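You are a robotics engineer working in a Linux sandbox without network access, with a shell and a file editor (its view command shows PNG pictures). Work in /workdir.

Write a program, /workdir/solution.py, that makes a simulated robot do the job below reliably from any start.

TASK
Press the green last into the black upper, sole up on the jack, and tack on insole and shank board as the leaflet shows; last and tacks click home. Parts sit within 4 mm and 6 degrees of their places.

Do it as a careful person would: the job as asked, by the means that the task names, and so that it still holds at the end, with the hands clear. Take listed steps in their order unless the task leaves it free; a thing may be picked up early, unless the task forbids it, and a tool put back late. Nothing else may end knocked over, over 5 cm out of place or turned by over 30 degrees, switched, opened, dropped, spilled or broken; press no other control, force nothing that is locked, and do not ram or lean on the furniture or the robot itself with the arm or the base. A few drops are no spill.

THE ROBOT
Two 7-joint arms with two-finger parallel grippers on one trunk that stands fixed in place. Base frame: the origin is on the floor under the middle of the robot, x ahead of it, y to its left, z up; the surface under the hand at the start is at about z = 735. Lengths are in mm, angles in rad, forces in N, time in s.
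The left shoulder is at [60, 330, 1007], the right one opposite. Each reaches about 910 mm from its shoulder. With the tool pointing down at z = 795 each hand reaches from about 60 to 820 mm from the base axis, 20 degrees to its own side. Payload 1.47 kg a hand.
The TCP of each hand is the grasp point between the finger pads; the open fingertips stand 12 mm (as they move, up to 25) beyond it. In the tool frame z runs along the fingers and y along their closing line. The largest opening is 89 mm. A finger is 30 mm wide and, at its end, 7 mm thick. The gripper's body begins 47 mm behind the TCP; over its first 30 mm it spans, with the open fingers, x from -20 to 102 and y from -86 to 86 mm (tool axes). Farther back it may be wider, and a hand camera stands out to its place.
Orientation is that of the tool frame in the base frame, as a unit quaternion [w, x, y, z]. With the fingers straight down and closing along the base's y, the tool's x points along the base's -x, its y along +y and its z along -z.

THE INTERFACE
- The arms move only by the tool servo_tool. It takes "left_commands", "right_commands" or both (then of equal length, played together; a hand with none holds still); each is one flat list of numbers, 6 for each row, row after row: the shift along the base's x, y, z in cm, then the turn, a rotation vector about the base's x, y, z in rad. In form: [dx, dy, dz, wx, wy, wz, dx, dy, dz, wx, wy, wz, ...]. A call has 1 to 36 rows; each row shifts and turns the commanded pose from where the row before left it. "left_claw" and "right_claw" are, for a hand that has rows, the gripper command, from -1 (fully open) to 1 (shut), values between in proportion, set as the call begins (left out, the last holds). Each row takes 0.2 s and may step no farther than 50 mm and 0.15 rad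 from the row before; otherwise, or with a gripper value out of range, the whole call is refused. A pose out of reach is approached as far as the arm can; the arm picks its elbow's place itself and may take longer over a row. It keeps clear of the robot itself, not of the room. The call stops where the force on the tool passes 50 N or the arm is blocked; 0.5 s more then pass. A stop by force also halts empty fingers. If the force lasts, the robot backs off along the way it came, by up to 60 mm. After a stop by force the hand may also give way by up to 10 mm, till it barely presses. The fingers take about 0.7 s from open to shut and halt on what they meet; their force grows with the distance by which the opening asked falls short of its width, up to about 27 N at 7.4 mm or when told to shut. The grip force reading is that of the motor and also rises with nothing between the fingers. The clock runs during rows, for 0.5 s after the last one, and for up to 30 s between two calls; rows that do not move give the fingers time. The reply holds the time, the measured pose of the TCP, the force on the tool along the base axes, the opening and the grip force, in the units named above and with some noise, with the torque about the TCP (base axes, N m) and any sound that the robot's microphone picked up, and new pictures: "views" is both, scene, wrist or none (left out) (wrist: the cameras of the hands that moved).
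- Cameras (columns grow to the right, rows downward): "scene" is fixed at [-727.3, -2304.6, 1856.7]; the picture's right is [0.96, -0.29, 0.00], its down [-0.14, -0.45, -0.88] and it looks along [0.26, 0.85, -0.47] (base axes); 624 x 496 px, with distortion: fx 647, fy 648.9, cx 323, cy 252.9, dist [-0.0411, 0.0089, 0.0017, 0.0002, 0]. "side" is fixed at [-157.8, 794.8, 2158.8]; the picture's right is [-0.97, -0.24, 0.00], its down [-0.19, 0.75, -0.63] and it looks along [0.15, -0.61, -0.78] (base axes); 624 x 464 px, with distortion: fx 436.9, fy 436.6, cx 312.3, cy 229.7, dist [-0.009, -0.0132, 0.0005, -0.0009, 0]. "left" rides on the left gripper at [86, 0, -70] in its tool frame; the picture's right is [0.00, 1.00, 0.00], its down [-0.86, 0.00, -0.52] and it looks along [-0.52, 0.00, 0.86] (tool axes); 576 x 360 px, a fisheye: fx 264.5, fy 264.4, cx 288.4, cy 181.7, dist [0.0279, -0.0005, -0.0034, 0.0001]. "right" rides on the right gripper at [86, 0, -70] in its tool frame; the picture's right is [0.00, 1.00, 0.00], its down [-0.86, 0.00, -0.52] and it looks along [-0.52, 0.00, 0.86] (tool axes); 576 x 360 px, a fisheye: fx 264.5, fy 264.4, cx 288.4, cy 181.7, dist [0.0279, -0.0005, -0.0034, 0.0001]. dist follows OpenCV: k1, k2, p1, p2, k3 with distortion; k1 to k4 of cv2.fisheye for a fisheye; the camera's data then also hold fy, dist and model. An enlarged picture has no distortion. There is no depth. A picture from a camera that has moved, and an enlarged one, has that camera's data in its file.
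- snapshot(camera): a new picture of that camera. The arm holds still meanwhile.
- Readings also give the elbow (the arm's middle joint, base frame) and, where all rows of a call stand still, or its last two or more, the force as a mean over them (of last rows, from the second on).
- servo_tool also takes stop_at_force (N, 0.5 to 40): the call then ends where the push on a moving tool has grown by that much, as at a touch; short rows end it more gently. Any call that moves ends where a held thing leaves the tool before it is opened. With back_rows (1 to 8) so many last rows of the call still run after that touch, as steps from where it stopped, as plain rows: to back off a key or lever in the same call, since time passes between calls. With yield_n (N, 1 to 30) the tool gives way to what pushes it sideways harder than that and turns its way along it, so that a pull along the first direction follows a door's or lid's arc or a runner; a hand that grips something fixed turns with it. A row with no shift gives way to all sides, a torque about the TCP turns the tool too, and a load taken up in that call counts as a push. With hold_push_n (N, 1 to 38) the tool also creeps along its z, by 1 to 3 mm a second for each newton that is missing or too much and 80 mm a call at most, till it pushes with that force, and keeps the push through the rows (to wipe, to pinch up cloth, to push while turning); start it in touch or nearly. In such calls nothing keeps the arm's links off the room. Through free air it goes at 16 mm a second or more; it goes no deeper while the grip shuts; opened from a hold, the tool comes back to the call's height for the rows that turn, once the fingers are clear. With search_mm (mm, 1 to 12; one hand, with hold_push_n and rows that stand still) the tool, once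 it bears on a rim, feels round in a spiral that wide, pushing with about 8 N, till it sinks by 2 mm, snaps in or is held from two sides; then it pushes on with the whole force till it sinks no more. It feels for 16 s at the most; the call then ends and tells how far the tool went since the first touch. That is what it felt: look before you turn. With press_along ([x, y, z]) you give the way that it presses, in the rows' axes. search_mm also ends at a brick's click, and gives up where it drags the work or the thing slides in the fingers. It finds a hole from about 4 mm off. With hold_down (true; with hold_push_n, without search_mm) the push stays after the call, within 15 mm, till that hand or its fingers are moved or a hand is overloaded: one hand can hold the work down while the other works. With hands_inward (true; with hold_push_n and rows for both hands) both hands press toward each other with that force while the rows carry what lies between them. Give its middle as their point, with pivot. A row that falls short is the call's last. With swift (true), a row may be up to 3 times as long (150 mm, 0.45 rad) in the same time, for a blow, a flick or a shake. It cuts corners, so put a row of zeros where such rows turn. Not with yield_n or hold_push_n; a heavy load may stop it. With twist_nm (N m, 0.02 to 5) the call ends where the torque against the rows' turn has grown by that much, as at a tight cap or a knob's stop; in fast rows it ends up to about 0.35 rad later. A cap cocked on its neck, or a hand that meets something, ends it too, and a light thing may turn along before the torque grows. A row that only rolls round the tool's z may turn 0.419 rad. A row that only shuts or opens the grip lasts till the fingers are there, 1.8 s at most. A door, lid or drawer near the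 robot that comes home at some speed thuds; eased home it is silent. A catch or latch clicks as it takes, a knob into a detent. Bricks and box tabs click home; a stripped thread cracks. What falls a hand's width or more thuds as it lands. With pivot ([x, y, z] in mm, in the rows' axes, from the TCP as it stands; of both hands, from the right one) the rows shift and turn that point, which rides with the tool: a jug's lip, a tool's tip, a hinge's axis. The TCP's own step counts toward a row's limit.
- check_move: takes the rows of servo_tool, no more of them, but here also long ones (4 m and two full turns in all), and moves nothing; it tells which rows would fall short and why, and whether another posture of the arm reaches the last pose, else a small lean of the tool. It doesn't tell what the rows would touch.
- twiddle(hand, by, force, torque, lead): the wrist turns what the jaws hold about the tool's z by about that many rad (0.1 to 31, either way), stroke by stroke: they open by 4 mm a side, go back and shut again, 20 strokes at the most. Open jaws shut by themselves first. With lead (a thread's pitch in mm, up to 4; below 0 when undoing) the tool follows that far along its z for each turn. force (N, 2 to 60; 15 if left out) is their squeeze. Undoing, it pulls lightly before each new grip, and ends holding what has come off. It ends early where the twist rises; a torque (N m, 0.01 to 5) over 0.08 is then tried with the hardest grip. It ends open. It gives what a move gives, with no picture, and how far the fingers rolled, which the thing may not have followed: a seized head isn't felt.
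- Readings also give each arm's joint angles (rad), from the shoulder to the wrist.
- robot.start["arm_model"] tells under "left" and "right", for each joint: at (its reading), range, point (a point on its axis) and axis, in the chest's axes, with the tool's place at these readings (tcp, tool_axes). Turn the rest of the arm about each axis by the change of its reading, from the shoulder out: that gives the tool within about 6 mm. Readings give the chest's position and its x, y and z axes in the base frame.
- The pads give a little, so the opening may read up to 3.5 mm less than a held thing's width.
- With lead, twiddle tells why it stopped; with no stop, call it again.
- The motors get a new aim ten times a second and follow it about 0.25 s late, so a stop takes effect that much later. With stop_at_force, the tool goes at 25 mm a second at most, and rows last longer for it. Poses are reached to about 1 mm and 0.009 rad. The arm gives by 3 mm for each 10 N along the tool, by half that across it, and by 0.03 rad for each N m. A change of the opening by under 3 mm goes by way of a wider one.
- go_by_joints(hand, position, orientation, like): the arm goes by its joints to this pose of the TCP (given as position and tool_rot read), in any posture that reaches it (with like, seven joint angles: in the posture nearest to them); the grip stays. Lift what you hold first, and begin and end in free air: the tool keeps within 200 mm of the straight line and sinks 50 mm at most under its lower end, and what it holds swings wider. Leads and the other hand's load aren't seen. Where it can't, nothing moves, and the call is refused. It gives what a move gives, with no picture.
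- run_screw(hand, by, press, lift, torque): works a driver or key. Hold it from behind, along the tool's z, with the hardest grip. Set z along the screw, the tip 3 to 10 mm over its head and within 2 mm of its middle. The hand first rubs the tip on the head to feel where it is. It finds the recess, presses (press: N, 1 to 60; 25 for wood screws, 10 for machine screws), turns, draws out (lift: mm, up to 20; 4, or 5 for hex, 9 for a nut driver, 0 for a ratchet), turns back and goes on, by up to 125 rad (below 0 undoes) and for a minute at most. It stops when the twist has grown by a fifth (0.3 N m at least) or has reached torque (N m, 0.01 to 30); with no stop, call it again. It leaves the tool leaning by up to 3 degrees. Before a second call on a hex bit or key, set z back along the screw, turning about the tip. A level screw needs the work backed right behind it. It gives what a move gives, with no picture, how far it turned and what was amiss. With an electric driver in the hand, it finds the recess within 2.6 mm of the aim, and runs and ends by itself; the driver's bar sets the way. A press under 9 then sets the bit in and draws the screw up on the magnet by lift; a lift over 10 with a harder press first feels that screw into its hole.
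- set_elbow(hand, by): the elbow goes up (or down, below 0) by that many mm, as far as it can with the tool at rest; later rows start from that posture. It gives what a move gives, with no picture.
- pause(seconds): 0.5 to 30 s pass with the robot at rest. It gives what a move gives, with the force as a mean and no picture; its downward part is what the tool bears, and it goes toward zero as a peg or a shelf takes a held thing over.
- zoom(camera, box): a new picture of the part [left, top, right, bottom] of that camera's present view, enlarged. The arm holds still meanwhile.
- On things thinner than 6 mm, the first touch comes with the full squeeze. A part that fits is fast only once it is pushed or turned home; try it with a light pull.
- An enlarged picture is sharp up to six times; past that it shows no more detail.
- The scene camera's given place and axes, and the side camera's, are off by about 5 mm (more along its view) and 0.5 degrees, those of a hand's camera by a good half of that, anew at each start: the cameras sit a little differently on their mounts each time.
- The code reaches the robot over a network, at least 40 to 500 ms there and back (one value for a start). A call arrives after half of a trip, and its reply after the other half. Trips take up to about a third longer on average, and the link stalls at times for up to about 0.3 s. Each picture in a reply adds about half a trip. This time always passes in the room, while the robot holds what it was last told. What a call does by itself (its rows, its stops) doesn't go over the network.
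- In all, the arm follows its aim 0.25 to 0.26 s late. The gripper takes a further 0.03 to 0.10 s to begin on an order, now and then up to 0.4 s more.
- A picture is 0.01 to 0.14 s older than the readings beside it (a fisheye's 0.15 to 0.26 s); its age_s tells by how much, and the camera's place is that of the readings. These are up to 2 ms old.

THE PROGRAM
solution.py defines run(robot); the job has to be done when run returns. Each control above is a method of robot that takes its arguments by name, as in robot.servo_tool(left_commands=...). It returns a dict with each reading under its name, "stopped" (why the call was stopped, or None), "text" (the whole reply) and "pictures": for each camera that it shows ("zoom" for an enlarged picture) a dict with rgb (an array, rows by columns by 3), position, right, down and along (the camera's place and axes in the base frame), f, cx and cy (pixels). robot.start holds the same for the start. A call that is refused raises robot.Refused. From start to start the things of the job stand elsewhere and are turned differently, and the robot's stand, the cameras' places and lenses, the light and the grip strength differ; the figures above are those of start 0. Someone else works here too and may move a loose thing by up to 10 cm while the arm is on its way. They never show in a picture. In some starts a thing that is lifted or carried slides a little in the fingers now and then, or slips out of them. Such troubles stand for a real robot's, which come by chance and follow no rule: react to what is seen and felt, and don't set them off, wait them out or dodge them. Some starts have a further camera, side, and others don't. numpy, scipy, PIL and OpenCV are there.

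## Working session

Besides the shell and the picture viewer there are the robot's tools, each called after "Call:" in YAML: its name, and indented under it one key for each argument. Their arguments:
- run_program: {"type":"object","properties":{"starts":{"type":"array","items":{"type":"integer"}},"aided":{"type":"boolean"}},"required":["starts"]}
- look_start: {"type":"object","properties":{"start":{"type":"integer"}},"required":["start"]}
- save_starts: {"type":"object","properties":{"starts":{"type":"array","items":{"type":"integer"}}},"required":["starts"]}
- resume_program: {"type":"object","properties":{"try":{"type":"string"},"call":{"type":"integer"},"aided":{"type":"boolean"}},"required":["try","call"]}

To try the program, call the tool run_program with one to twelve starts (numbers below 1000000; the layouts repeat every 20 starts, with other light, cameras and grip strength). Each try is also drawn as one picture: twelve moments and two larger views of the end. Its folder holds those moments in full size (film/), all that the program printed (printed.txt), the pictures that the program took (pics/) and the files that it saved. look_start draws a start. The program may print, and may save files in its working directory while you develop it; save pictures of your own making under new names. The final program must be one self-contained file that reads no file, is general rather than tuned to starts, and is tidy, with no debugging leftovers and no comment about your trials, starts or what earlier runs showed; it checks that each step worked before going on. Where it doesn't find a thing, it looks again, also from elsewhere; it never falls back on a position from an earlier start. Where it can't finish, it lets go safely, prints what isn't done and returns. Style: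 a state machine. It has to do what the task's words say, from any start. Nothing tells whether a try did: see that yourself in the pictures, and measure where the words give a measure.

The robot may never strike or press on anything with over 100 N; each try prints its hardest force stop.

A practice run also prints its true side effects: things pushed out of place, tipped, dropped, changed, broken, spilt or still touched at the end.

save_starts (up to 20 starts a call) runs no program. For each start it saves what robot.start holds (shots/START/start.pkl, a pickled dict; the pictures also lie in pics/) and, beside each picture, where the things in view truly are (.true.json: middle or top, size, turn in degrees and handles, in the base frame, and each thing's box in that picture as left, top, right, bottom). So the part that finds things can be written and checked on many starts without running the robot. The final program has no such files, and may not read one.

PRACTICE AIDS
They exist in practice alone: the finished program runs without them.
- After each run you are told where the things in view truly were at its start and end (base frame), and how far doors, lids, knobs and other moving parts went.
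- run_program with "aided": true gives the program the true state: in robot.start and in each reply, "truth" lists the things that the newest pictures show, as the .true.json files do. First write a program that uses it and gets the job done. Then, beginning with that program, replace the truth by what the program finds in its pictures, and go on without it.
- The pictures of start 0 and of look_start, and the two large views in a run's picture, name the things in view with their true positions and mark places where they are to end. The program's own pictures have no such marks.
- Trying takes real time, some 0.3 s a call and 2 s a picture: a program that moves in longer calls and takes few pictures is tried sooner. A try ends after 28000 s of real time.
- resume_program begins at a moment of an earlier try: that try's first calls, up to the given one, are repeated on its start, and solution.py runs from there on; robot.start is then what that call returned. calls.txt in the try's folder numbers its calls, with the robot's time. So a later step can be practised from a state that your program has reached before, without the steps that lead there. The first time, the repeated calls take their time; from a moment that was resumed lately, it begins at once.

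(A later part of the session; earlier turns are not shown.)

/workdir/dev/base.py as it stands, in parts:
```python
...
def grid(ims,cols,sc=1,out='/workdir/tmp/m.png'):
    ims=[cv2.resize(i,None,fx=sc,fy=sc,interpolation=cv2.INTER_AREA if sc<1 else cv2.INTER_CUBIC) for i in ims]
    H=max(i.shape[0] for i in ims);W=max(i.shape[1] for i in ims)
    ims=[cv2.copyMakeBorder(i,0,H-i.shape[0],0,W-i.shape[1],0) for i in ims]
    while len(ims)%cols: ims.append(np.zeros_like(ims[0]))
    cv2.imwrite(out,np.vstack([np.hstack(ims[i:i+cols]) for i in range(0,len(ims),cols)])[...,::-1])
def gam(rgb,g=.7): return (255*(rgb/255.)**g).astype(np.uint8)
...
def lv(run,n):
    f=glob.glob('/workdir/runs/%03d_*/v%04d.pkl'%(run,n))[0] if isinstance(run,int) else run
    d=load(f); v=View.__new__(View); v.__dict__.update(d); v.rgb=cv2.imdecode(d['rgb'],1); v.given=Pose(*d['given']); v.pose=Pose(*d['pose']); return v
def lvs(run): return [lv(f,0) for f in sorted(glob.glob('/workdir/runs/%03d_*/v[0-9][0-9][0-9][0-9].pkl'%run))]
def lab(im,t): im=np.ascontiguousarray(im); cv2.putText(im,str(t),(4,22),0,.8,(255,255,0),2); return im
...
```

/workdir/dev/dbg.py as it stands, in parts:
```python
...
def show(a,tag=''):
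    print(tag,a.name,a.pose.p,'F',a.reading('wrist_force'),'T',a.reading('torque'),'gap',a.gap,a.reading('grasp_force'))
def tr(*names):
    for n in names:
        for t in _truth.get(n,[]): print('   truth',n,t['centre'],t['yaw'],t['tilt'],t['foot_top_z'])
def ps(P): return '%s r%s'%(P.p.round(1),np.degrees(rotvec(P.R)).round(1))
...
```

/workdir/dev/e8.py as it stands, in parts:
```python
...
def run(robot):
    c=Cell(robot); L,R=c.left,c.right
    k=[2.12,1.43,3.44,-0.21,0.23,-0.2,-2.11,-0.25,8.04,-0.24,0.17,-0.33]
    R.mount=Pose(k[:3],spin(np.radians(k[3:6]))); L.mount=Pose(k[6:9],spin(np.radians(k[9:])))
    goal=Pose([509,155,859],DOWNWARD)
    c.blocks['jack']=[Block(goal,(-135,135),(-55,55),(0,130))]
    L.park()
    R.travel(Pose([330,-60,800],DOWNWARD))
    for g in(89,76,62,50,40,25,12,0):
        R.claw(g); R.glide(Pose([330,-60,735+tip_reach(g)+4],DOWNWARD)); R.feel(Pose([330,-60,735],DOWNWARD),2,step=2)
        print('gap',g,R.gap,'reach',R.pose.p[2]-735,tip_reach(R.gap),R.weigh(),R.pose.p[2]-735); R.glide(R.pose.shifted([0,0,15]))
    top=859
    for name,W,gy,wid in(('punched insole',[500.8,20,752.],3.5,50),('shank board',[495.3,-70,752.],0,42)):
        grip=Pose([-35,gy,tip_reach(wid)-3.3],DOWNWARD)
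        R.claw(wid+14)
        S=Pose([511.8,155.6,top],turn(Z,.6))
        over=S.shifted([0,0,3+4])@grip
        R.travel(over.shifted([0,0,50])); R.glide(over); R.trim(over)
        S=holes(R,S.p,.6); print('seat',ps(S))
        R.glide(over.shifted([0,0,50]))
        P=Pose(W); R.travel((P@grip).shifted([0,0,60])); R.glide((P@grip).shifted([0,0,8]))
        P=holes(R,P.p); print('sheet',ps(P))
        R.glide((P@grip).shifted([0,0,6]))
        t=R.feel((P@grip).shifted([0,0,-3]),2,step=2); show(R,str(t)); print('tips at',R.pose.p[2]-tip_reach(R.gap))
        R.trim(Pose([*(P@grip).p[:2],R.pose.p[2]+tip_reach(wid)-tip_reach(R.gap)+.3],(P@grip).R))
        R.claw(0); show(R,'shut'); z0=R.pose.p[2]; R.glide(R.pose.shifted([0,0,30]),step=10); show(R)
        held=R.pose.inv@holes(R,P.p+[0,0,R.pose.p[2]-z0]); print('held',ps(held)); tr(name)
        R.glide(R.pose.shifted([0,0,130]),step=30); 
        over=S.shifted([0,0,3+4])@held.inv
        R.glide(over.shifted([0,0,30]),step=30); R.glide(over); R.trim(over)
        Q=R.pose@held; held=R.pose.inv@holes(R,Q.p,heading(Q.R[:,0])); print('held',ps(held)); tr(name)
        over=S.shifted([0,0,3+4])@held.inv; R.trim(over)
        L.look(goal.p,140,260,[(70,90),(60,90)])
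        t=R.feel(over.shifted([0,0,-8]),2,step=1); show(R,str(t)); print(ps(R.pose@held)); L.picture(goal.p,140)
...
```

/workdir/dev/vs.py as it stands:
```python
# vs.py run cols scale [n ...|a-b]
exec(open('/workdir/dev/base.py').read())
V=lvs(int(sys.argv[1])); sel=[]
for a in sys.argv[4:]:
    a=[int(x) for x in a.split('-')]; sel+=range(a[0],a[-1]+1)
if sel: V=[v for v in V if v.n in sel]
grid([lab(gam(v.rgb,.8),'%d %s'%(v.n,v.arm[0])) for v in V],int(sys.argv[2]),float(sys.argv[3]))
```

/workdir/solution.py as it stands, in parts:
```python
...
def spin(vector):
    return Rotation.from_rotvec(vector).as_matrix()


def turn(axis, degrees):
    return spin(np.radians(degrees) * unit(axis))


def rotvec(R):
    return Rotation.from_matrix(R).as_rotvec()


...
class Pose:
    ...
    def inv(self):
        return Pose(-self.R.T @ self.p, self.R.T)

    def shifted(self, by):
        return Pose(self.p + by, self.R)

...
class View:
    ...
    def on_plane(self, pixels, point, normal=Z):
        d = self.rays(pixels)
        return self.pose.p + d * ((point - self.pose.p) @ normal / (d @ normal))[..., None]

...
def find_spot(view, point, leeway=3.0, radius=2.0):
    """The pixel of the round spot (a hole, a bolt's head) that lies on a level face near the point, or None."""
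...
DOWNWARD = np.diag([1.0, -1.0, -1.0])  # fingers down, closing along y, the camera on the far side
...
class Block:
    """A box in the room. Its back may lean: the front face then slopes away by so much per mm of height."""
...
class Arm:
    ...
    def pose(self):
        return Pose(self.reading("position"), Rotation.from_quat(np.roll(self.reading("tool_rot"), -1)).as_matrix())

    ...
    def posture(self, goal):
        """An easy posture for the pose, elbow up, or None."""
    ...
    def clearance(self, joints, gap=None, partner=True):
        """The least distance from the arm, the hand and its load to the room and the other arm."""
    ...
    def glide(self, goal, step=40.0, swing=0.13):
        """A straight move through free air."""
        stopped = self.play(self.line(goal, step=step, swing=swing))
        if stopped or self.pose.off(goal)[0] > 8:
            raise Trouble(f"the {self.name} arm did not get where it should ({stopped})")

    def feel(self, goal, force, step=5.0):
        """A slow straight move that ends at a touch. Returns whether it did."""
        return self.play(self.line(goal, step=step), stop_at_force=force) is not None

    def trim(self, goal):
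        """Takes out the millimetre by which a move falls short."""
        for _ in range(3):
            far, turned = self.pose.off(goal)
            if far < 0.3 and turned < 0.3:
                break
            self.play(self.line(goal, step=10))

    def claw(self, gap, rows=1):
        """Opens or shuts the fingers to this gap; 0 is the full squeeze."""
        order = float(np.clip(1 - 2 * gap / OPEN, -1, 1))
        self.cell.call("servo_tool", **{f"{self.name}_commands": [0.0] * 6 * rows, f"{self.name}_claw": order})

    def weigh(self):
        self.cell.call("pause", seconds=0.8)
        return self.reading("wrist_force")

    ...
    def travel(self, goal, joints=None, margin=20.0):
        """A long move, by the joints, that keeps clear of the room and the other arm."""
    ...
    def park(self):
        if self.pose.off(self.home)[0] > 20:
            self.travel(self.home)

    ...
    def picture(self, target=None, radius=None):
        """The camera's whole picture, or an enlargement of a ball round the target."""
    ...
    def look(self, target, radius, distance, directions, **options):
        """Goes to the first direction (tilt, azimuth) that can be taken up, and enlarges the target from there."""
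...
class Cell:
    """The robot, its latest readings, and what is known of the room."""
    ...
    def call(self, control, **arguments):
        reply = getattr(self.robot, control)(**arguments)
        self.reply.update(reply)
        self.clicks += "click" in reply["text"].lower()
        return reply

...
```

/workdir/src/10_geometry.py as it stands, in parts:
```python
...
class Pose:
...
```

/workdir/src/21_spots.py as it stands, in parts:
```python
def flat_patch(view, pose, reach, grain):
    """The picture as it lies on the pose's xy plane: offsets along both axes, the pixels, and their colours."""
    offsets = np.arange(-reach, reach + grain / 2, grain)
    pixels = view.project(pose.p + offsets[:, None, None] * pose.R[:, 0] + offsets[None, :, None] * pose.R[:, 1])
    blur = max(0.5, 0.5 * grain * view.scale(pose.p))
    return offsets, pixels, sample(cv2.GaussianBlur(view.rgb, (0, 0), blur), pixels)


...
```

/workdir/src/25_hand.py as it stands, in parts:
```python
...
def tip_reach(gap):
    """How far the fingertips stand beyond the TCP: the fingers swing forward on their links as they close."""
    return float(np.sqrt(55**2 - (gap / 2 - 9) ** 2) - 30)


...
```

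View /workdir/runs/012_start5/film.png

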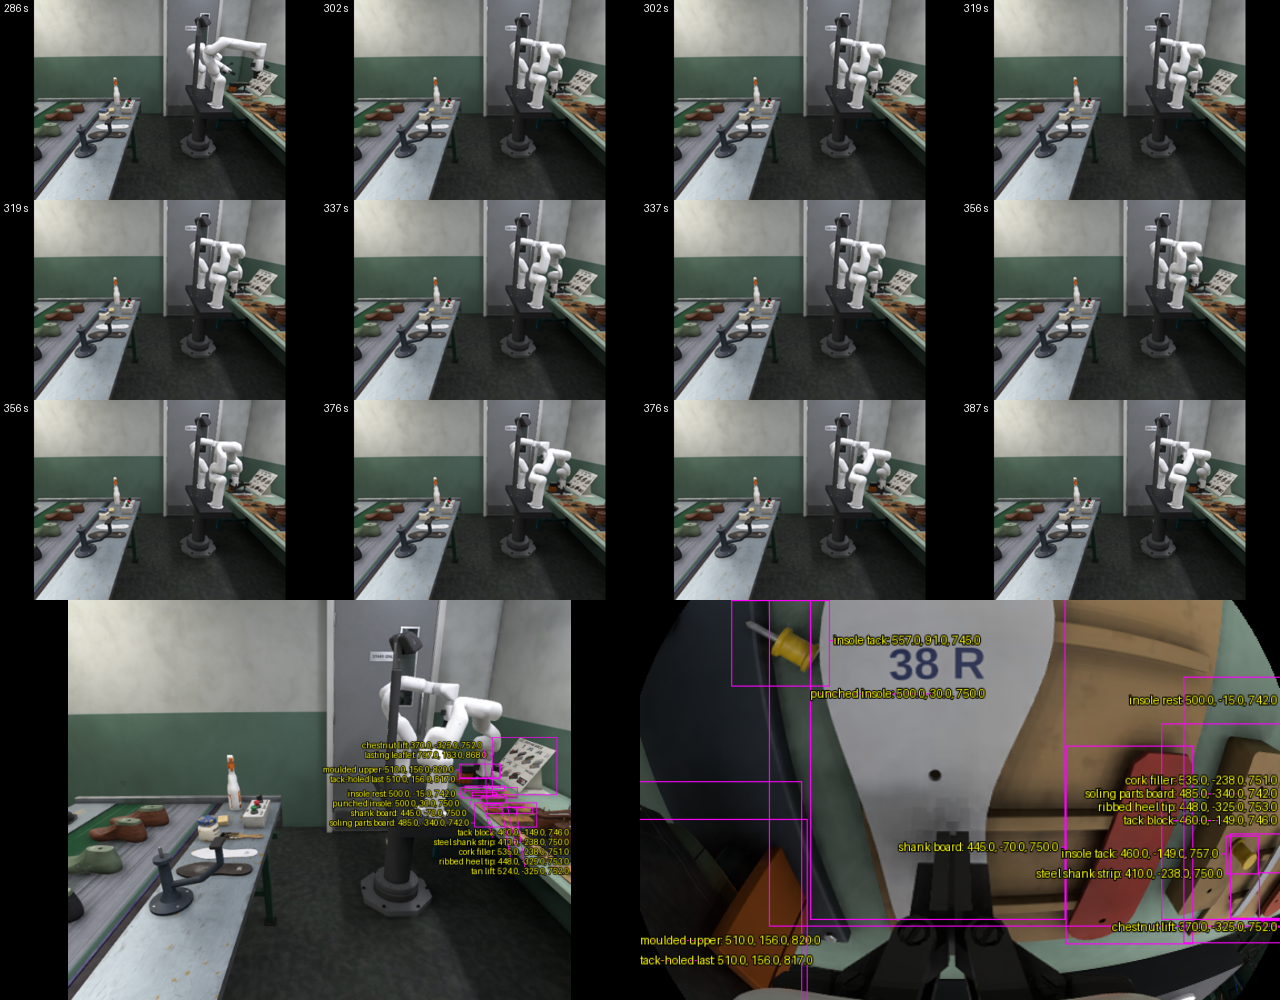

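```bash
cd /workdir; cat > tmp/t2.py <<'E'
exec(open('/workdir/dev/base.py').read())
ims=[]
for r,n in((10,32),(11,20),(11,14),(11,33)):
    v=lv(r,n); o,px,pa=flat_patch(v,Pose([500,-20,749]),150,0.4); pa=np.ascontiguousarray(gam(pa)[::-1,::-1])
    for k in range(0,750,125): pa[k,::4]=255; pa[::4,k]=255
    ims.append(pa)
grid(ims,2,.9)
E
python3 tmp/t2.py
```

```text
(no output)
```

View /workdir/tmp/m.png

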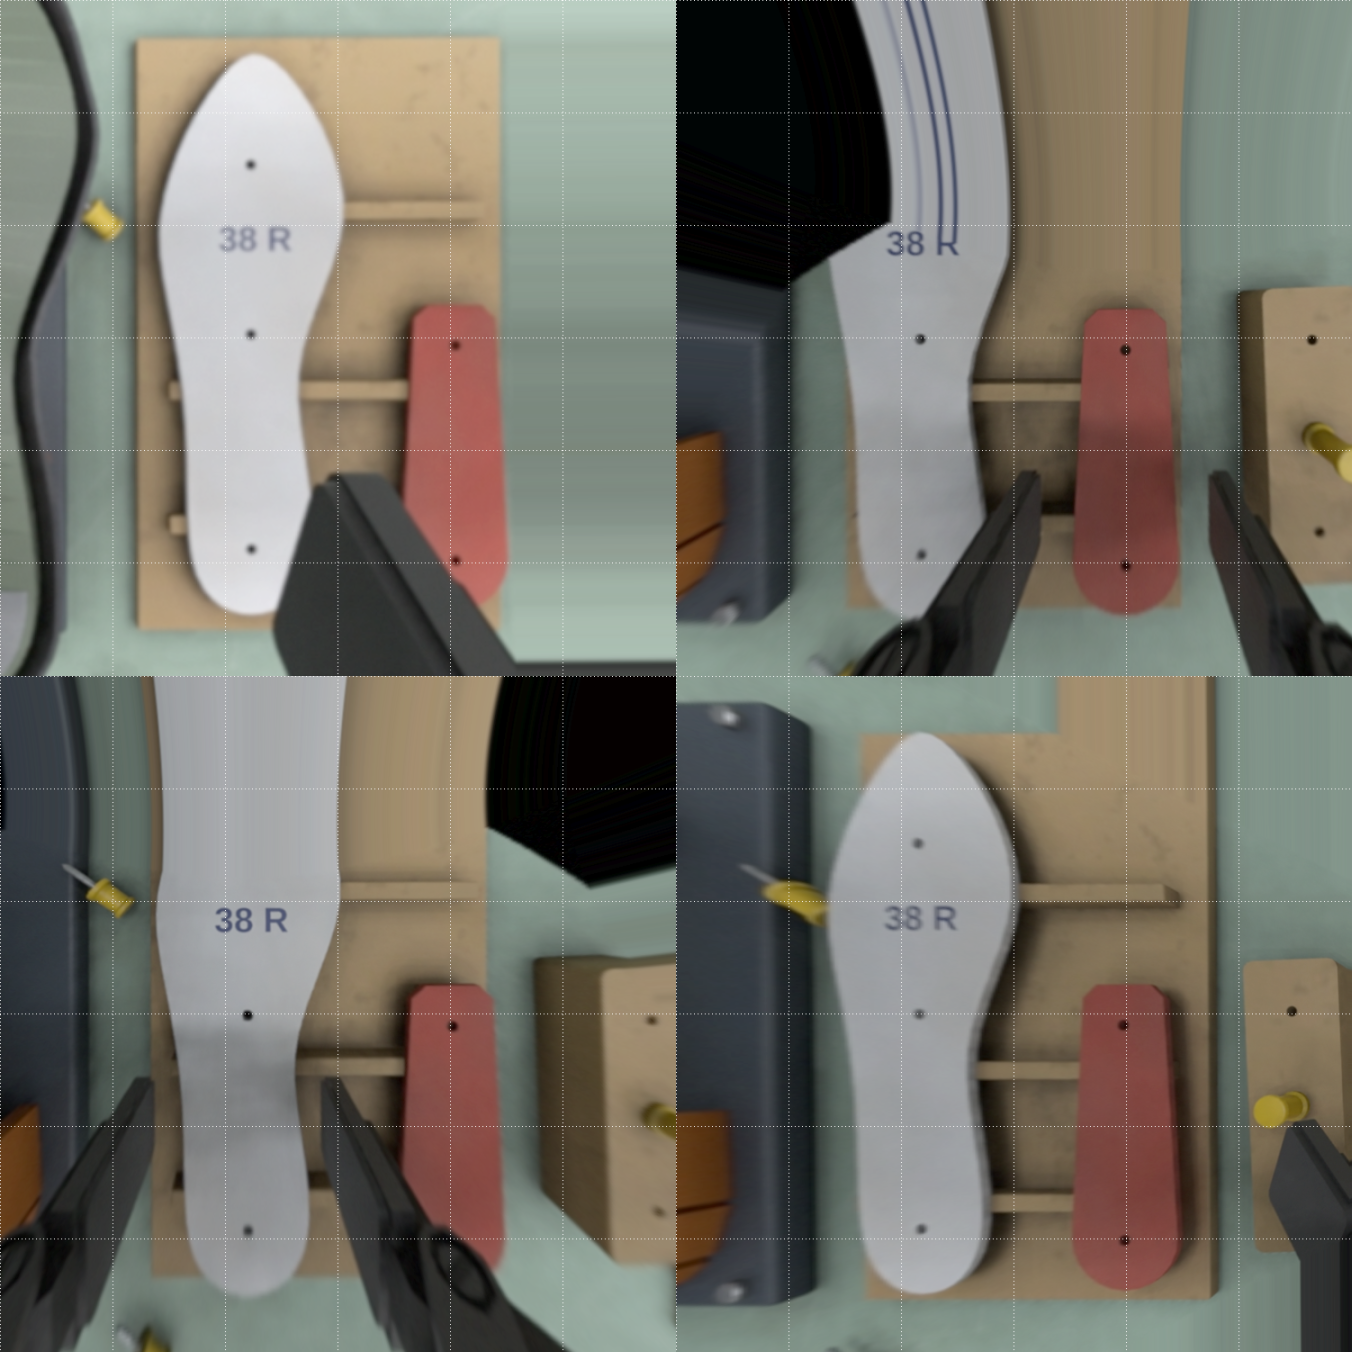

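```bash
cd /workdir
sed -i 's/\*\* 2) - 30)/** 2) - 29.7)/' src/25_hand.py
python3 - <<'E'
s=open('/workdir/dev/e8.py').read()
a=s.index("    R.travel(Pose([330,-60,800]"); b=s.index("    top=859")
s=s[:a]+s[b:]
s=s.replace("3.5,50)","2,53)").replace("0,42)","0,44)").replace("[-35,gy,tip_reach(wid)-3.3]","[-53,gy,tip_reach(wid)-5.5]")
s=s.replace("""        t=R.feel((P@grip).shifted([0,0,-3]),2,step=2); show(R,str(t)); print('tips at',R.pose.p[2]-tip_reach(R.gap))
        R.trim(Pose([*(P@grip).p[:2],R.pose.p[2]+tip_reach(wid)-tip_reach(R.gap)+.3],(P@grip).R))
        R.claw(0); show(R,'shut');""","""        t=R.feel(P@grip,2,step=2); show(R,str(t)); R.weigh(); show(R); R.trim(P@grip); show(R); print('want',(P@grip).p)
        R.claw(wid-5); show(R,'shut');""")
open('/workdir/dev/e8.py','w').write(s)
E
cat src/*.py dev/dbg.py dev/e8.py > solution.py
```

```text
(no output)
```

Call:
resume_program:
  try: "010_start5"
  call: 173
  aided: true

```text
start 5: the program ran to its end; ended at 431 s after 107 calls; force stops 0; side effects: none; picture: runs/013_start5/film.png
truly, at the start (base frame, mm): moulded upper middle [498.0, 289.0, 773.0], turned 4.0 degrees; punched insole middle [500.0, 20.0, 750.0], turned 0.0 degrees; shank board middle [445.0, -70.0, 750.0], turned 0.0 degrees; tack-holed last middle [451.0, 416.0, 777.0], turned -2.0 degrees; insole tack middle [331.0, 73.0, 741.0], turned -45.0 degrees; insole tack middle [460.0, -149.0, 757.0], turned 92.0 degrees; insole tack middle [557.0, 91.0, 745.0], turned -40.0 degrees; tack block middle [460.0, -149.0, 746.0], turned -88.0 degrees; steel shank strip middle [410.0, -238.0, 750.0], turned 0.0 degrees; insole rest middle [500.0, -15.0, 742.0], turned -90.0 degrees; cork filler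 middle [535.0, -238.0, 751.0], turned 0.0 degrees; chestnut lift middle [370.0, -325.0, 752.0], turned 0.0 degrees; ribbed heel tip middle [448.0, -325.0, 753.0], turned -90.0 degrees; tan lift middle [524.0, -325.0, 752.0], turned 0.0 degrees; lasting leaflet middle [797.0, 163.0, 868.0], turned -96.0 degrees; soling parts board middle [485.0, -340.0, 742.0], turned -90.0 degrees
truly, at the end (base frame, mm): moulded upper middle [510.0, 156.0, 820.0], turned 1.0 degrees; punched insole middle [511.0, 156.0, 861.0], turned 1.0 degrees; shank board middle [462.0, 155.0, 864.0], turned 1.0 degrees; tack-holed last middle [510.0, 156.0, 817.0], turned 1.0 degrees; insole tack middle [331.0, 73.0, 741.0], turned -45.0 degrees; insole tack middle [460.0, -149.0, 757.0], turned 92.0 degrees; insole tack middle [557.0, 91.0, 745.0], turned -40.0 degrees; insole rest middle [500.0, -15.0, 742.0], turned -90.0 degrees; lasting leaflet middle [797.0, 163.0, 868.0], turned -96.0 degrees; chestnut lift middle [370.0, -325.0, 752.0], turned 0.0 degrees; ribbed heel tip middle [448.0, -325.0, 753.0], turned -90.0 degrees; left-foot leather outsole middle [485.0, -430.0, 751.0], turned 0.0 degrees; steel shank strip middle [410.0, -238.0, 750.0], turned 0.0 degrees; soling parts board middle [485.0, -340.0, 742.0], turned -90.0 degrees; tan lift middle [524.0, -325.0, 752.0], turned 0.0 degrees; tack block middle [460.0, -149.0, 746.0], turned -88.0 degrees
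.1] T [ 0.01 -0.01  0.  ] gap 67.4 0.2
 right [447.2  21.9 768.5] F [-0.7  0.1  0.4] T [-0.01  0.   -0.03] gap 67.4 0.2
 right [446.7  21.5 768.9] F [ 0.4 -0.4  1. ] T [-0.03  0.02  0.01] gap 67.4 0.1
want [447.47  21.83 768.94]
shut right [446.9  21.8 769.3] F [ 0.7  0.5 -0.3] T [ 0.04 -0.04  0.  ] gap 53.9 13.5
 right [446.6  21.7 799.2] F [-0.6  1.  -0.8] T [ 0.    0.03 -0.02] gap 53.9 13.6
held [52.2  5.7 17.5] r[179.9   5.5   0.4]
   truth punched insole [498.0, 16.0, 781.0] -4.0 0 [779.0, 782.0]
held [52.4  5.9 17.5] r[-179.4   -5.8   -0.7]
   truth punched insole [511.0, 155.0, 864.0] 1.0 0 [862.0, 866.0]
   [39 t344 servo_tool] stopped in row 6 (right hand): the force on the tool changed by as much as was asked; the commanded pose now l []
True right [458.7 158.1 881.4] F [ 0.   0.6 -0.1] T [-0.01  0.01 -0.01] gap 53.9 14.1
[511.6 156.3 864.3] r[0.1 0.  0.8]
down [510.5 156.  862. ] r[0.  0.  0.7]
free [511.  155.8 862. ] r[0.  0.  0.8]
   truth punched insole [511.0, 155.0, 861.0] 1.0 0 [860.0, 863.0]
   truth tack-holed last [510.0, 156.0, 817.0] 1.0 0 [775.0, 860.0]
seat [511.  155.7 862. ] r[0.  0.  0.7]
sheet [495.2 -69.8 752. ] r[0.  0.  0.2]
False right [441.7 -69.7 770.7] F [-0.5  0.5  0.6] T [0.   0.   0.01] gap 58.0 0.0
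 right [441.9 -69.6 770.9] F [-0.3 -0.1  0.3] T [ 0.01  0.01 -0.01] gap 58.0 0.0
 right [441.5 -70.6 769.4] F [-0.5  0.6  0.2] T [-0.03  0.   -0.01] gap 58.0 0.0
want [442.21 -70.04 770.24]
shut right [441.8 -70.4 769.7] F [-0.2  0.1 -0.1] T [ 0.02 -0.04  0.  ] gap 43.9 11.8
 right [441.6 -70.8 799.4] F [-0.5  0.2 -0.8] T [-0.03  0.01  0.01] gap 43.9 11.4
held [53.5  0.2 17.7] r[179.9  -0.1   0. ]
   truth shank board [445.0, -71.0, 780.0] 0.0 0 [779.0, 782.0]
held [53.4 -0.3 17.7] r[179.5  -0.1  -0.5]
   truth shank board [461.0, 155.0, 868.0] 0.0 0 [866.0, 870.0]
   [88 t407 servo_tool] stopped in row 5 (right hand): the force on the tool changed by as much as was asked; the commanded pose now l []
True right [458.5 155.5 886.7] F [0.1 0.3 1.6] T [-0.01  0.01 -0.02] gap 43.9 11.2
[511.8 156.3 868.7] r[-0.1  0.   0.5]
down [510.5 155.7 865. ] r[0.  0.  0.5]
free [511.5 155.6 865. ] r[0.  0.  0.9]
   truth shank board [462.0, 155.0, 864.0] 1.0 0 [863.0, 866.0]
   truth tack-holed last [510.0, 156.0, 817.0] 1.0 0 [775.0, 860.0]
   truth punched insole [511.0, 156.0, 861.0] 1.0 0 [860.0, 863.0]
   truth shank board [462.0, 155.0, 864.0] 1.0 0 [863.0, 866.0]
   truth tack-holed last [510.0, 156.0, 817.0] 1.0 0 [775.0, 860.0]
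```

```bash
cd /workdir; head -8 runs/013_start5/printed.txt|cut -c1-200; ls runs/013_start5/*.pkl | xargs -n1 basename | tr '\n' ' '; python3 - <<'E'
exec(open('/workdir/dev/base.py').read())
V=[v for v in lvs(13) if v.arm=='left' or v.n in(42,43,45,46,91,92,94,95)]
grid([lab(gam(v.rgb,.8),'%d %s'%(v.n,v.arm[0])) for v in V],5,.55)
E
```

```text
seat [511.5 155.6 859. ] r[0.  0.  0.7]
sheet [500.5  20.1 752. ] r[0.  0.  0.3]
False right [447.2  21.9 768.4] F [-0.2 -0.2 -0.1] T [ 0.01 -0.01  0.  ] gap 67.4 0.2
 right [447.2  21.9 768.5] F [-0.7  0.1  0.4] T [-0.01  0.   -0.03] gap 67.4 0.2
 right [446.7  21.5 768.9] F [ 0.4 -0.4  1. ] T [-0.03  0.02  0.01] gap 67.4 0.1
want [447.47  21.83 768.94]
shut right [446.9  21.8 769.3] F [ 0.7  0.5 -0.3] T [ 0.04 -0.04  0.  ] gap 53.9 13.5
 right [446.6  21.7 799.2] F [-0.6  1.  -0.8] T [ 0.    0.03 -0.02] gap 53.9 13.6
v0009.pkl v0010.pkl v0015.pkl v0016.pkl v0025.pkl v0026.pkl v0033.pkl v0034.pkl v0038.pkl v0040.pkl v0041.pkl v0042.pkl v0044.pkl v0045.pkl v0046.pkl v0056.pkl v0057.pkl v0062.pkl v0063.pkl v0072.pkl v0073.pkl v0080.pkl v0081.pkl v0087.pkl v0089.pkl v0090.pkl v0091.pkl v0093.pkl v0094.pkl v0095.pkl v0102.pkl v0104.pkl v0106.pkl v0107.pkl 
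```

View /workdir/tmp/m.png

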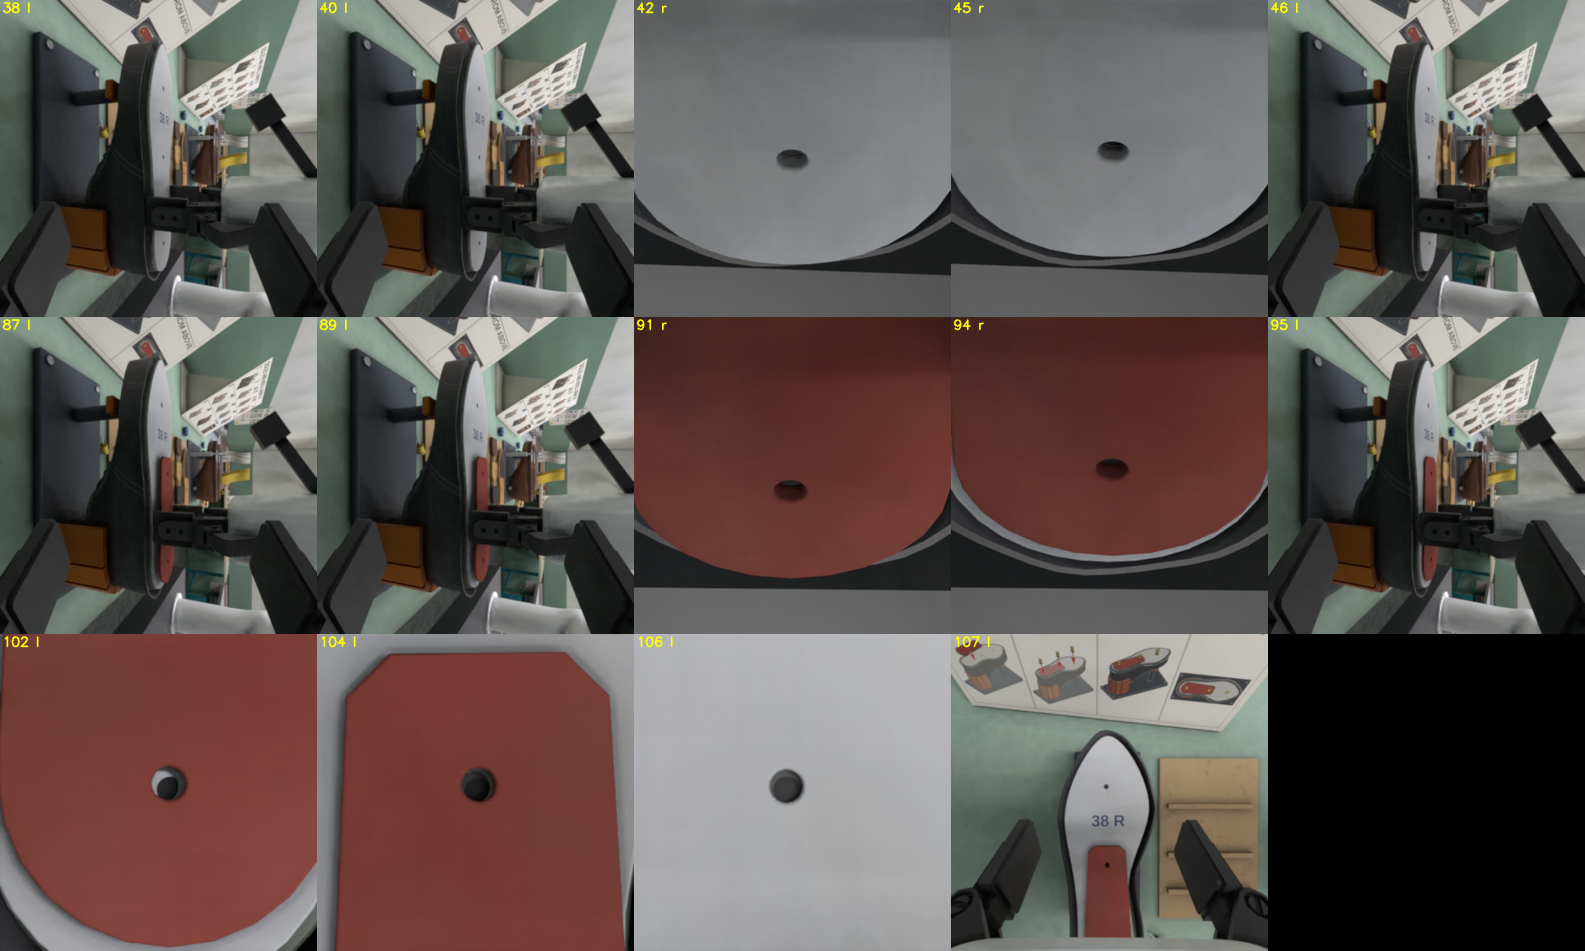

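```bash
cd /workdir
tail -1 runs/013_start5/calls.txt
cat > dev/e9.py <<'E'
def run(robot):
    c=Cell(robot); L,R=c.left,c.right
    k=[2.12,1.43,3.44,-0.21,0.23,-0.2,-2.11,-0.25,8.04,-0.24,0.17,-0.33]
    R.mount=Pose(k[:3],spin(np.radians(k[3:6]))); L.mount=Pose(k[6:9],spin(np.radians(k[9:])))
    goal=Pose([509,155,859],DOWNWARD)
    c.blocks['jack']=[Block(goal,(-135,135),(-55,55),(12,130)),Block(goal,(-130,130),(-45,45),(0,130))]
    L.park()
    R.travel(Pose([450,-50,900],DOWNWARD))
    p0=R.pose.p; cmd=np.zeros(3)
    for d in ([0,0,0],)*2+([.3,0,0],)*6+([-.3,0,0],)*8+([0,.3,0],)*5+([0,-.3,0],)*7+([0,0,-.3],)*5+([0,0,.3],)*7:
        r=c.call('servo_tool',right_commands=[*(np.array(d)/10),0,0,0]); cmd+=d
        print(cmd,R.pose.p-p0,np.degrees(rotvec(R.pose.R@DOWNWARD)))
    print(r['text'])
    R.park()
    H=np.array([511.6,155.6,865.])
    L.claw(30)
    T=Pose([331,73,741],turn(Z,45))   # x along pin, origin at head underside
    T=Pose(T@[-0.5,0,0],T.R)
    held=Pose([-16.5,0,tip_reach(12)-5.5],np.diag([-1.,1,-1]))
    G=T@held.inv
    L.travel(G.shifted([0,0,60])); L.glide(G.shifted([0,0,20])); L.picture(T.p,30); tr('insole tack')
    print(L.feel(G.shifted([0,0,-3]),2,step=3)); show(L); L.glide(L.pose.shifted([0,0,.5])); L.picture(T.p,30); show(L)
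    L.claw(0); show(L); L.picture(T.p,30); held=L.pose.inv@Pose([*(L.pose@held).p[:2],741],(L.pose@held).R); print(ps(held))
    L.glide(L.pose.shifted([0,0,150]),step=20); L.picture((L.pose@held).p,30)
    for az in(-90,-110,-70):
        W=Pose(H+[0,0,16.5+4],np.column_stack([-Z,np.cross(turn(Z,az)@-X,-Z),turn(Z,az)@-X]))
        G=W@held.inv; q=L.posture(G.shifted([0,0,50])); print(az,G.R[:,2],q,None if q is None else L.clearance(q))
        if q is not None: break
    L.travel(G.shifted([0,0,50]),q); L.glide(G,step=15); show(L)
    L.picture(H+[0,0,10],25)
    for d in((55,-90),(60,-135),(60,-160)):
        try: R.look(H+[0,0,12],25,200,[d],margin=15)
        except Trouble as e: print(e)
    tr('insole tack')
E
cat src/*.py dev/dbg.py dev/e9.py > solution.py
```

```text
280 431.0 s zoom
```

Call:
resume_program:
  try: "013_start5"
  call: 280
  aided: true

```text
start 5: the program ran to its end; ended at 525 s after 67 calls; force stops 0; side effects: wl tack1 is still touched; picture: runs/014_start5/film.png
truly, at the start (base frame, mm): moulded upper middle [498.0, 289.0, 773.0], turned 4.0 degrees; punched insole middle [500.0, 20.0, 750.0], turned 0.0 degrees; shank board middle [445.0, -70.0, 750.0], turned 0.0 degrees; tack-holed last middle [451.0, 416.0, 777.0], turned -2.0 degrees; insole tack middle [331.0, 73.0, 741.0], turned -45.0 degrees; insole tack middle [460.0, -149.0, 757.0], turned 92.0 degrees; insole tack middle [557.0, 91.0, 745.0], turned -40.0 degrees; tack block middle [460.0, -149.0, 746.0], turned -88.0 degrees; steel shank strip middle [410.0, -238.0, 750.0], turned 0.0 degrees; insole rest middle [500.0, -15.0, 742.0], turned -90.0 degrees; cork filler middle [535.0, -238.0, 751.0], turned 0.0 degrees; chestnut lift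 middle [370.0, -325.0, 752.0], turned 0.0 degrees; ribbed heel tip middle [448.0, -325.0, 753.0], turned -90.0 degrees; tan lift middle [524.0, -325.0, 752.0], turned 0.0 degrees; lasting leaflet middle [797.0, 163.0, 868.0], turned -96.0 degrees; soling parts board middle [485.0, -340.0, 742.0], turned -90.0 degrees
truly, at the end (base frame, mm): moulded upper middle [510.0, 156.0, 820.0], turned 0.0 degrees; punched insole middle [513.0, 158.0, 861.0], turned 1.0 degrees; shank board middle [461.0, 155.0, 864.0], turned 1.0 degrees; tack-holed last middle [510.0, 156.0, 817.0], turned 1.0 degrees; insole tack middle [511.0, 156.0, 884.0], turned 0.0 degrees; insole tack middle [557.0, 91.0, 745.0], turned -40.0 degrees; insole rest middle [500.0, -15.0, 742.0], turned -90.0 degrees; lasting leaflet middle [797.0, 163.0, 868.0], turned -96.0 degrees; tack block middle [460.0, -149.0, 746.0], turned -88.0 degrees; cork filler middle [535.0, -238.0, 751.0], turned 0.0 degrees; steel shank strip middle [410.0, -238.0, 750.0], turned 0.0 degrees
1]
[-0.6 -0.   0. ] [-0.7 -0.5  0.2] [ 0.11  0.   -0.11]
[-0.6 -0.3  0. ] [-0.7 -0.5  0.2] [ 0.11  0.   -0.11]
[-0.6 -0.6  0. ] [-0.7 -1.5  0.1] [ 0.11  0.   -0.11]
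[-0.6 -0.6 -0.3] [-0.8 -1.4  0.1] [ 0.11  0.   -0.11]
[-0.6 -0.6 -0.6] [-1.  -1.5 -0.9] [ 0.11  0.   -0.11]
[-0.6 -0.6 -0.9] [-0.9 -1.5 -0.7] [ 0.11  0.   -0.11]
[-0.6 -0.6 -1.2] [-1.  -1.5 -0.8] [ 0.11  0.   -0.11]
[-0.6 -0.6 -1.5] [-1.  -1.6 -1.8] [ 0.11  0.   -0.11]
[-0.6 -0.6 -1.2] [-0.9 -1.5 -1.6] [ 0.11  0.   -0.11]
[-0.6 -0.6 -0.9] [-0.8 -1.3 -0.5] [ 0.11 -0.11 -0.11]
[-0.6 -0.6 -0.6] [-0.9 -1.4 -0.7] [ 0.11  0.   -0.11]
[-0.6 -0.6 -0.3] [-0.8 -1.5  0.4] [ 0.11 -0.11 -0.11]
[-0.6 -0.6  0. ] [-0.7 -1.6  0.3] [ 0.11  0.   -0.11]
[-0.6 -0.6  0.3] [-0.8 -1.5  0.3] [ 0.11  0.   -0.11]
[-0.6 -0.6  0.6] [-0.7 -1.5  0.4] [ 0.11  0.   -0.11]
time_s: 479.7
left_position: [360.0, 379.0, 1060.0]
left_tool_rot: [0.001, 1.0, 0.001, 0.001]
left_wrist_force: [-0.5, 0.9, -0.1]
left_torque: [0.0, 0.01, -0.02]
left_finger_gap: 89.0
left_grasp_force: 0.0
left_joint angles: [-0.072, -0.604, -0.068, 2.314, -0.038, 1.428, -0.12]
left_elbow: [-63.6, 325.4, 1276.4]
right_position: [449.7, -50.9, 900.5]
right_tool_rot: [-0.001, 1.0, -0.001, 0.0]
right_wrist_force: [-0.2, -0.9, -1.1]
right_torque: [-0.04, -0.03, 0.0]
right_finger_gap: 53.7
right_grasp_force: 0.0
right_joint angles: [0.36, 0.11, 0.269, 2.115, -0.037, 0.92, 0.649]
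right_elbow: [131.2, -287.8, 1293.2]
right joints allow a turn about the tool's z of: [2.443, -3.665]
chest position: [-0.1, -0.1, 1007.0]
chest axes: [[1.0, 0.0, 0.0], [0.0, 1.0, 0.0], [0.0, 0.0, 1.0]]
   truth insole tack [331.0, 73.0, 741.0] -45.0 90 [735.0, 747.0]
   truth insole tack [460.0, -149.0, 757.0] 92.0 0 [740.0, 773.0]
   truth insole tack [557.0, 91.0, 745.0] -40.0 105 [735.0, 756.0]
   [50 t494 servo_tool] stopped in row 10 (left hand): the force on the tool changed by as much as was asked; the commanded pose now l []
True
 left [318.6  60.5 760.1] F [ 0.1  0.2 -0.3] T [ 0.03  0.01 -0.01] gap 29.3 0.0
 left [318.7  60.7 761.2] F [-0.6 -0.1  0. ] T [ 0.03 -0.02 -0.02] gap 29.3 0.0
 left [318.7  60.6 761.2] F [ 0.2  0.2 -0.3] T [0.01 0.01 0.  ] gap 12.5 28.1
[-16.5   0.   20.2] r[  0. 180.   0.]
-90 [ 0. -1. -0.] [-0.24  0.41  0.02  2.14  1.38  1.69 -2.56] 59.3209965883008
 left [511.1 175.5 901.9] F [0.2 0.6 0.2] T [0.04 0.06 0.03] gap 12.5 28.0
   truth insole tack [511.0, 156.0, 884.0] 0.0 1 [868.0, 901.0]
   truth insole tack [557.0, 91.0, 745.0] -40.0 105 [735.0, 756.0]
```

```bash
cd /workdir; head -27 runs/014_start5/printed.txt|cut -c1-200; python3 dev/vs.py 14 4 .66
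```

```text
[0. 0. 0.] [-0.2 -0.6  0.6] [ 0.11 -0.11 -0.11]
[0. 0. 0.] [-0.2 -0.6  0.5] [ 0.11  0.   -0.11]
[0.3 0.  0. ] [-0.2 -0.7  0.5] [ 0.11  0.   -0.11]
[0.6 0.  0. ] [ 0.4 -0.6  0.5] [ 0.11 -0.11 -0.11]
[0.9 0.  0. ] [ 0.1 -0.5  0.3] [ 0.11  0.   -0.11]
[1.2 0.  0. ] [ 1.  -0.4  0.1] [ 0.11  0.   -0.11]
[1.5 0.  0. ] [ 0.9 -0.3  0.2] [ 0.11  0.   -0.11]
[1.8 0.  0. ] [ 0.9 -0.3  0.2] [ 0.11  0.   -0.11]
[1.5 0.  0. ] [ 0.9 -0.3  0.2] [ 0.11  0.   -0.11]
[1.2 0.  0. ] [ 0.9 -0.3  0.2] [ 0.11  0.   -0.11]
[0.9 0.  0. ] [ 0.1 -0.5  0.1] [ 0.11 -0.11 -0.11]
[0.6 0.  0. ] [ 0.  -0.6  0. ] [ 0.11  0.   -0.11]
[0.3 0.  0. ] [ 0.  -0.6  0. ] [ 0.11  0.   -0.11]
[-0.  0.  0.] [ 0.  -0.6  0. ] [ 0.11  0.   -0.11]
[-0.3  0.   0. ] [-0.9 -0.4  0.4] [ 0.11 -0.11 -0.11]
[-0.6  0.   0. ] [-0.9 -0.5  0.4] [ 0.11  0.   -0.11]
[-0.6  0.3  0. ] [-1.  -0.5  0.4] [ 0.11  0.   -0.11]
[-0.6  0.6  0. ] [-1.  -0.5  0.4] [ 0.11  0.   -0.11]
[-0.6  0.9  0. ] [-0.8  0.6  0.1] [ 0.11  0.   -0.11]
[-0.6  1.2  0. ] [-0.7  0.5  0.1] [ 0.11  0.   -0.11]
[-0.6  1.5  0. ] [-1.1  1.4  0.2] [ 0.11  0.   -0.11]
[-0.6  1.2  0. ] [-0.6  0.4  0.3] [ 0.11 -0.11 -0.11]
[-0.6  0.9  0. ] [-0.7  0.5  0.2] [ 0.11  0.   -0.11]
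[-0.6  0.6  0. ] [-0.7  0.5  0.2] [ 0.11  0.   -0.11]
[-0.6  0.3  0. ] [-0.7 -0.6  0.2] [ 0.11  0.   -0.11]
[-0.6 -0.   0. ] [-0.7 -0.5  0.2] [ 0.11  0.   -0.11]
[-0.6 -0.3  0. ] [-0.7 -0.5  0.2] [ 0.11  0.   -0.11]
```

View /workdir/tmp/m.png

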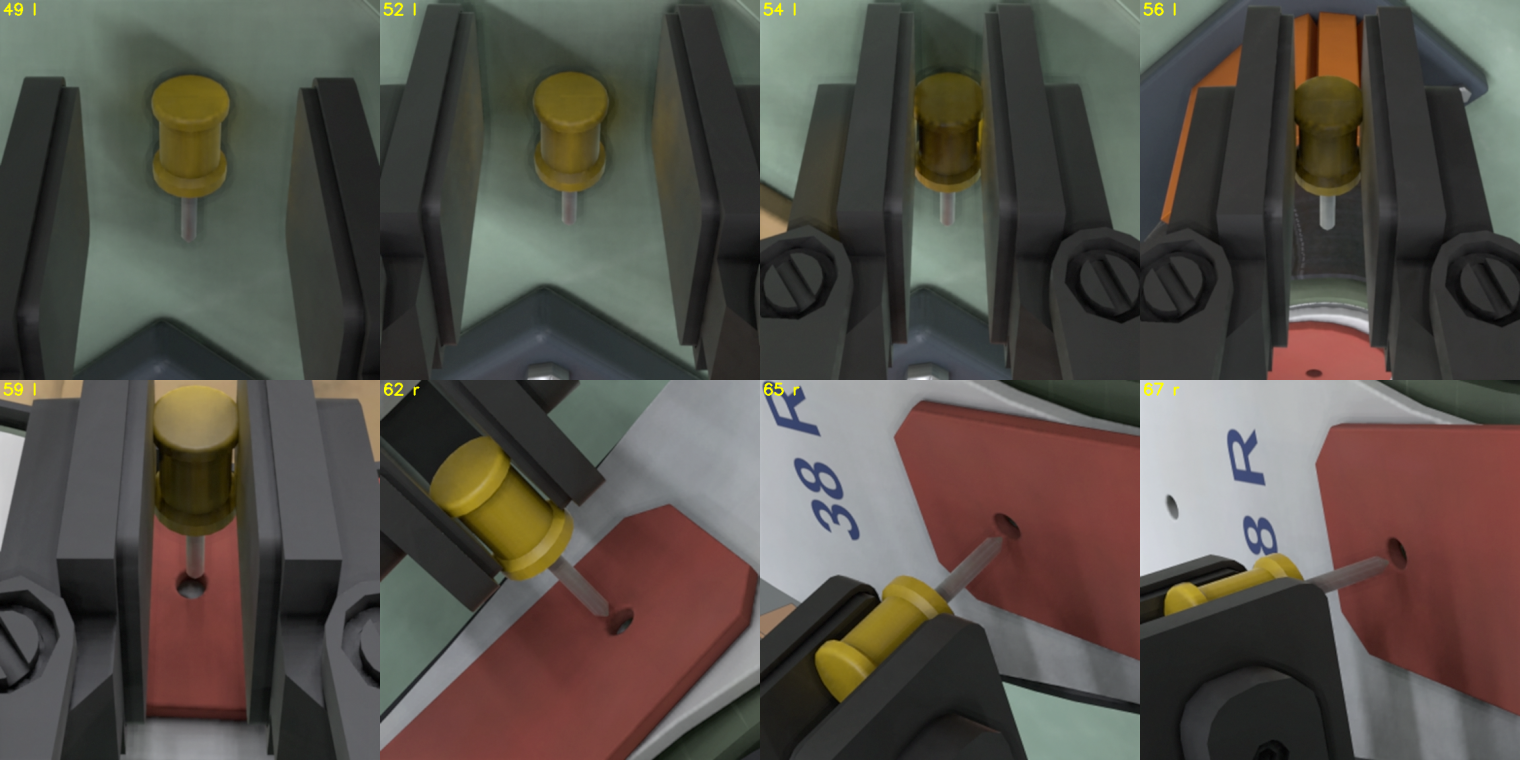

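```bash
cd /workdir
cat > dev/e10.py <<'E'
def run(robot):
    c=Cell(robot); L,R=c.left,c.right
    L.mount=Pose([-2.11,-0.25,8.04],spin(np.radians([-0.24,0.17,-0.33])))
    goal=Pose([509,155,859],DOWNWARD)
    c.blocks['jack']=[Block(goal,(-135,135),(-55,55),(0,130))]
    L.look(goal.p,110,230,[(0,0)])
    P=[np.array(p) for p in([416.6,154.7,865],[511.6,155.6,865],[586,156.4,862])]
    for k in range(14):
        v=L.picture(goal.p,130)
        print(c.reply['time_s'],[v.on_plane(u,p)[:2] if u is not None else None for p in P for u in [find_spot(v,p,6)]],[ (t['centre'],t['yaw']) for n in('punched insole','tack-holed last') for t in _truth[n]])
        c.call('pause',seconds=15)
E
cat src/*.py dev/dbg.py dev/e10.py > solution.py
```

```text
(no output)
```

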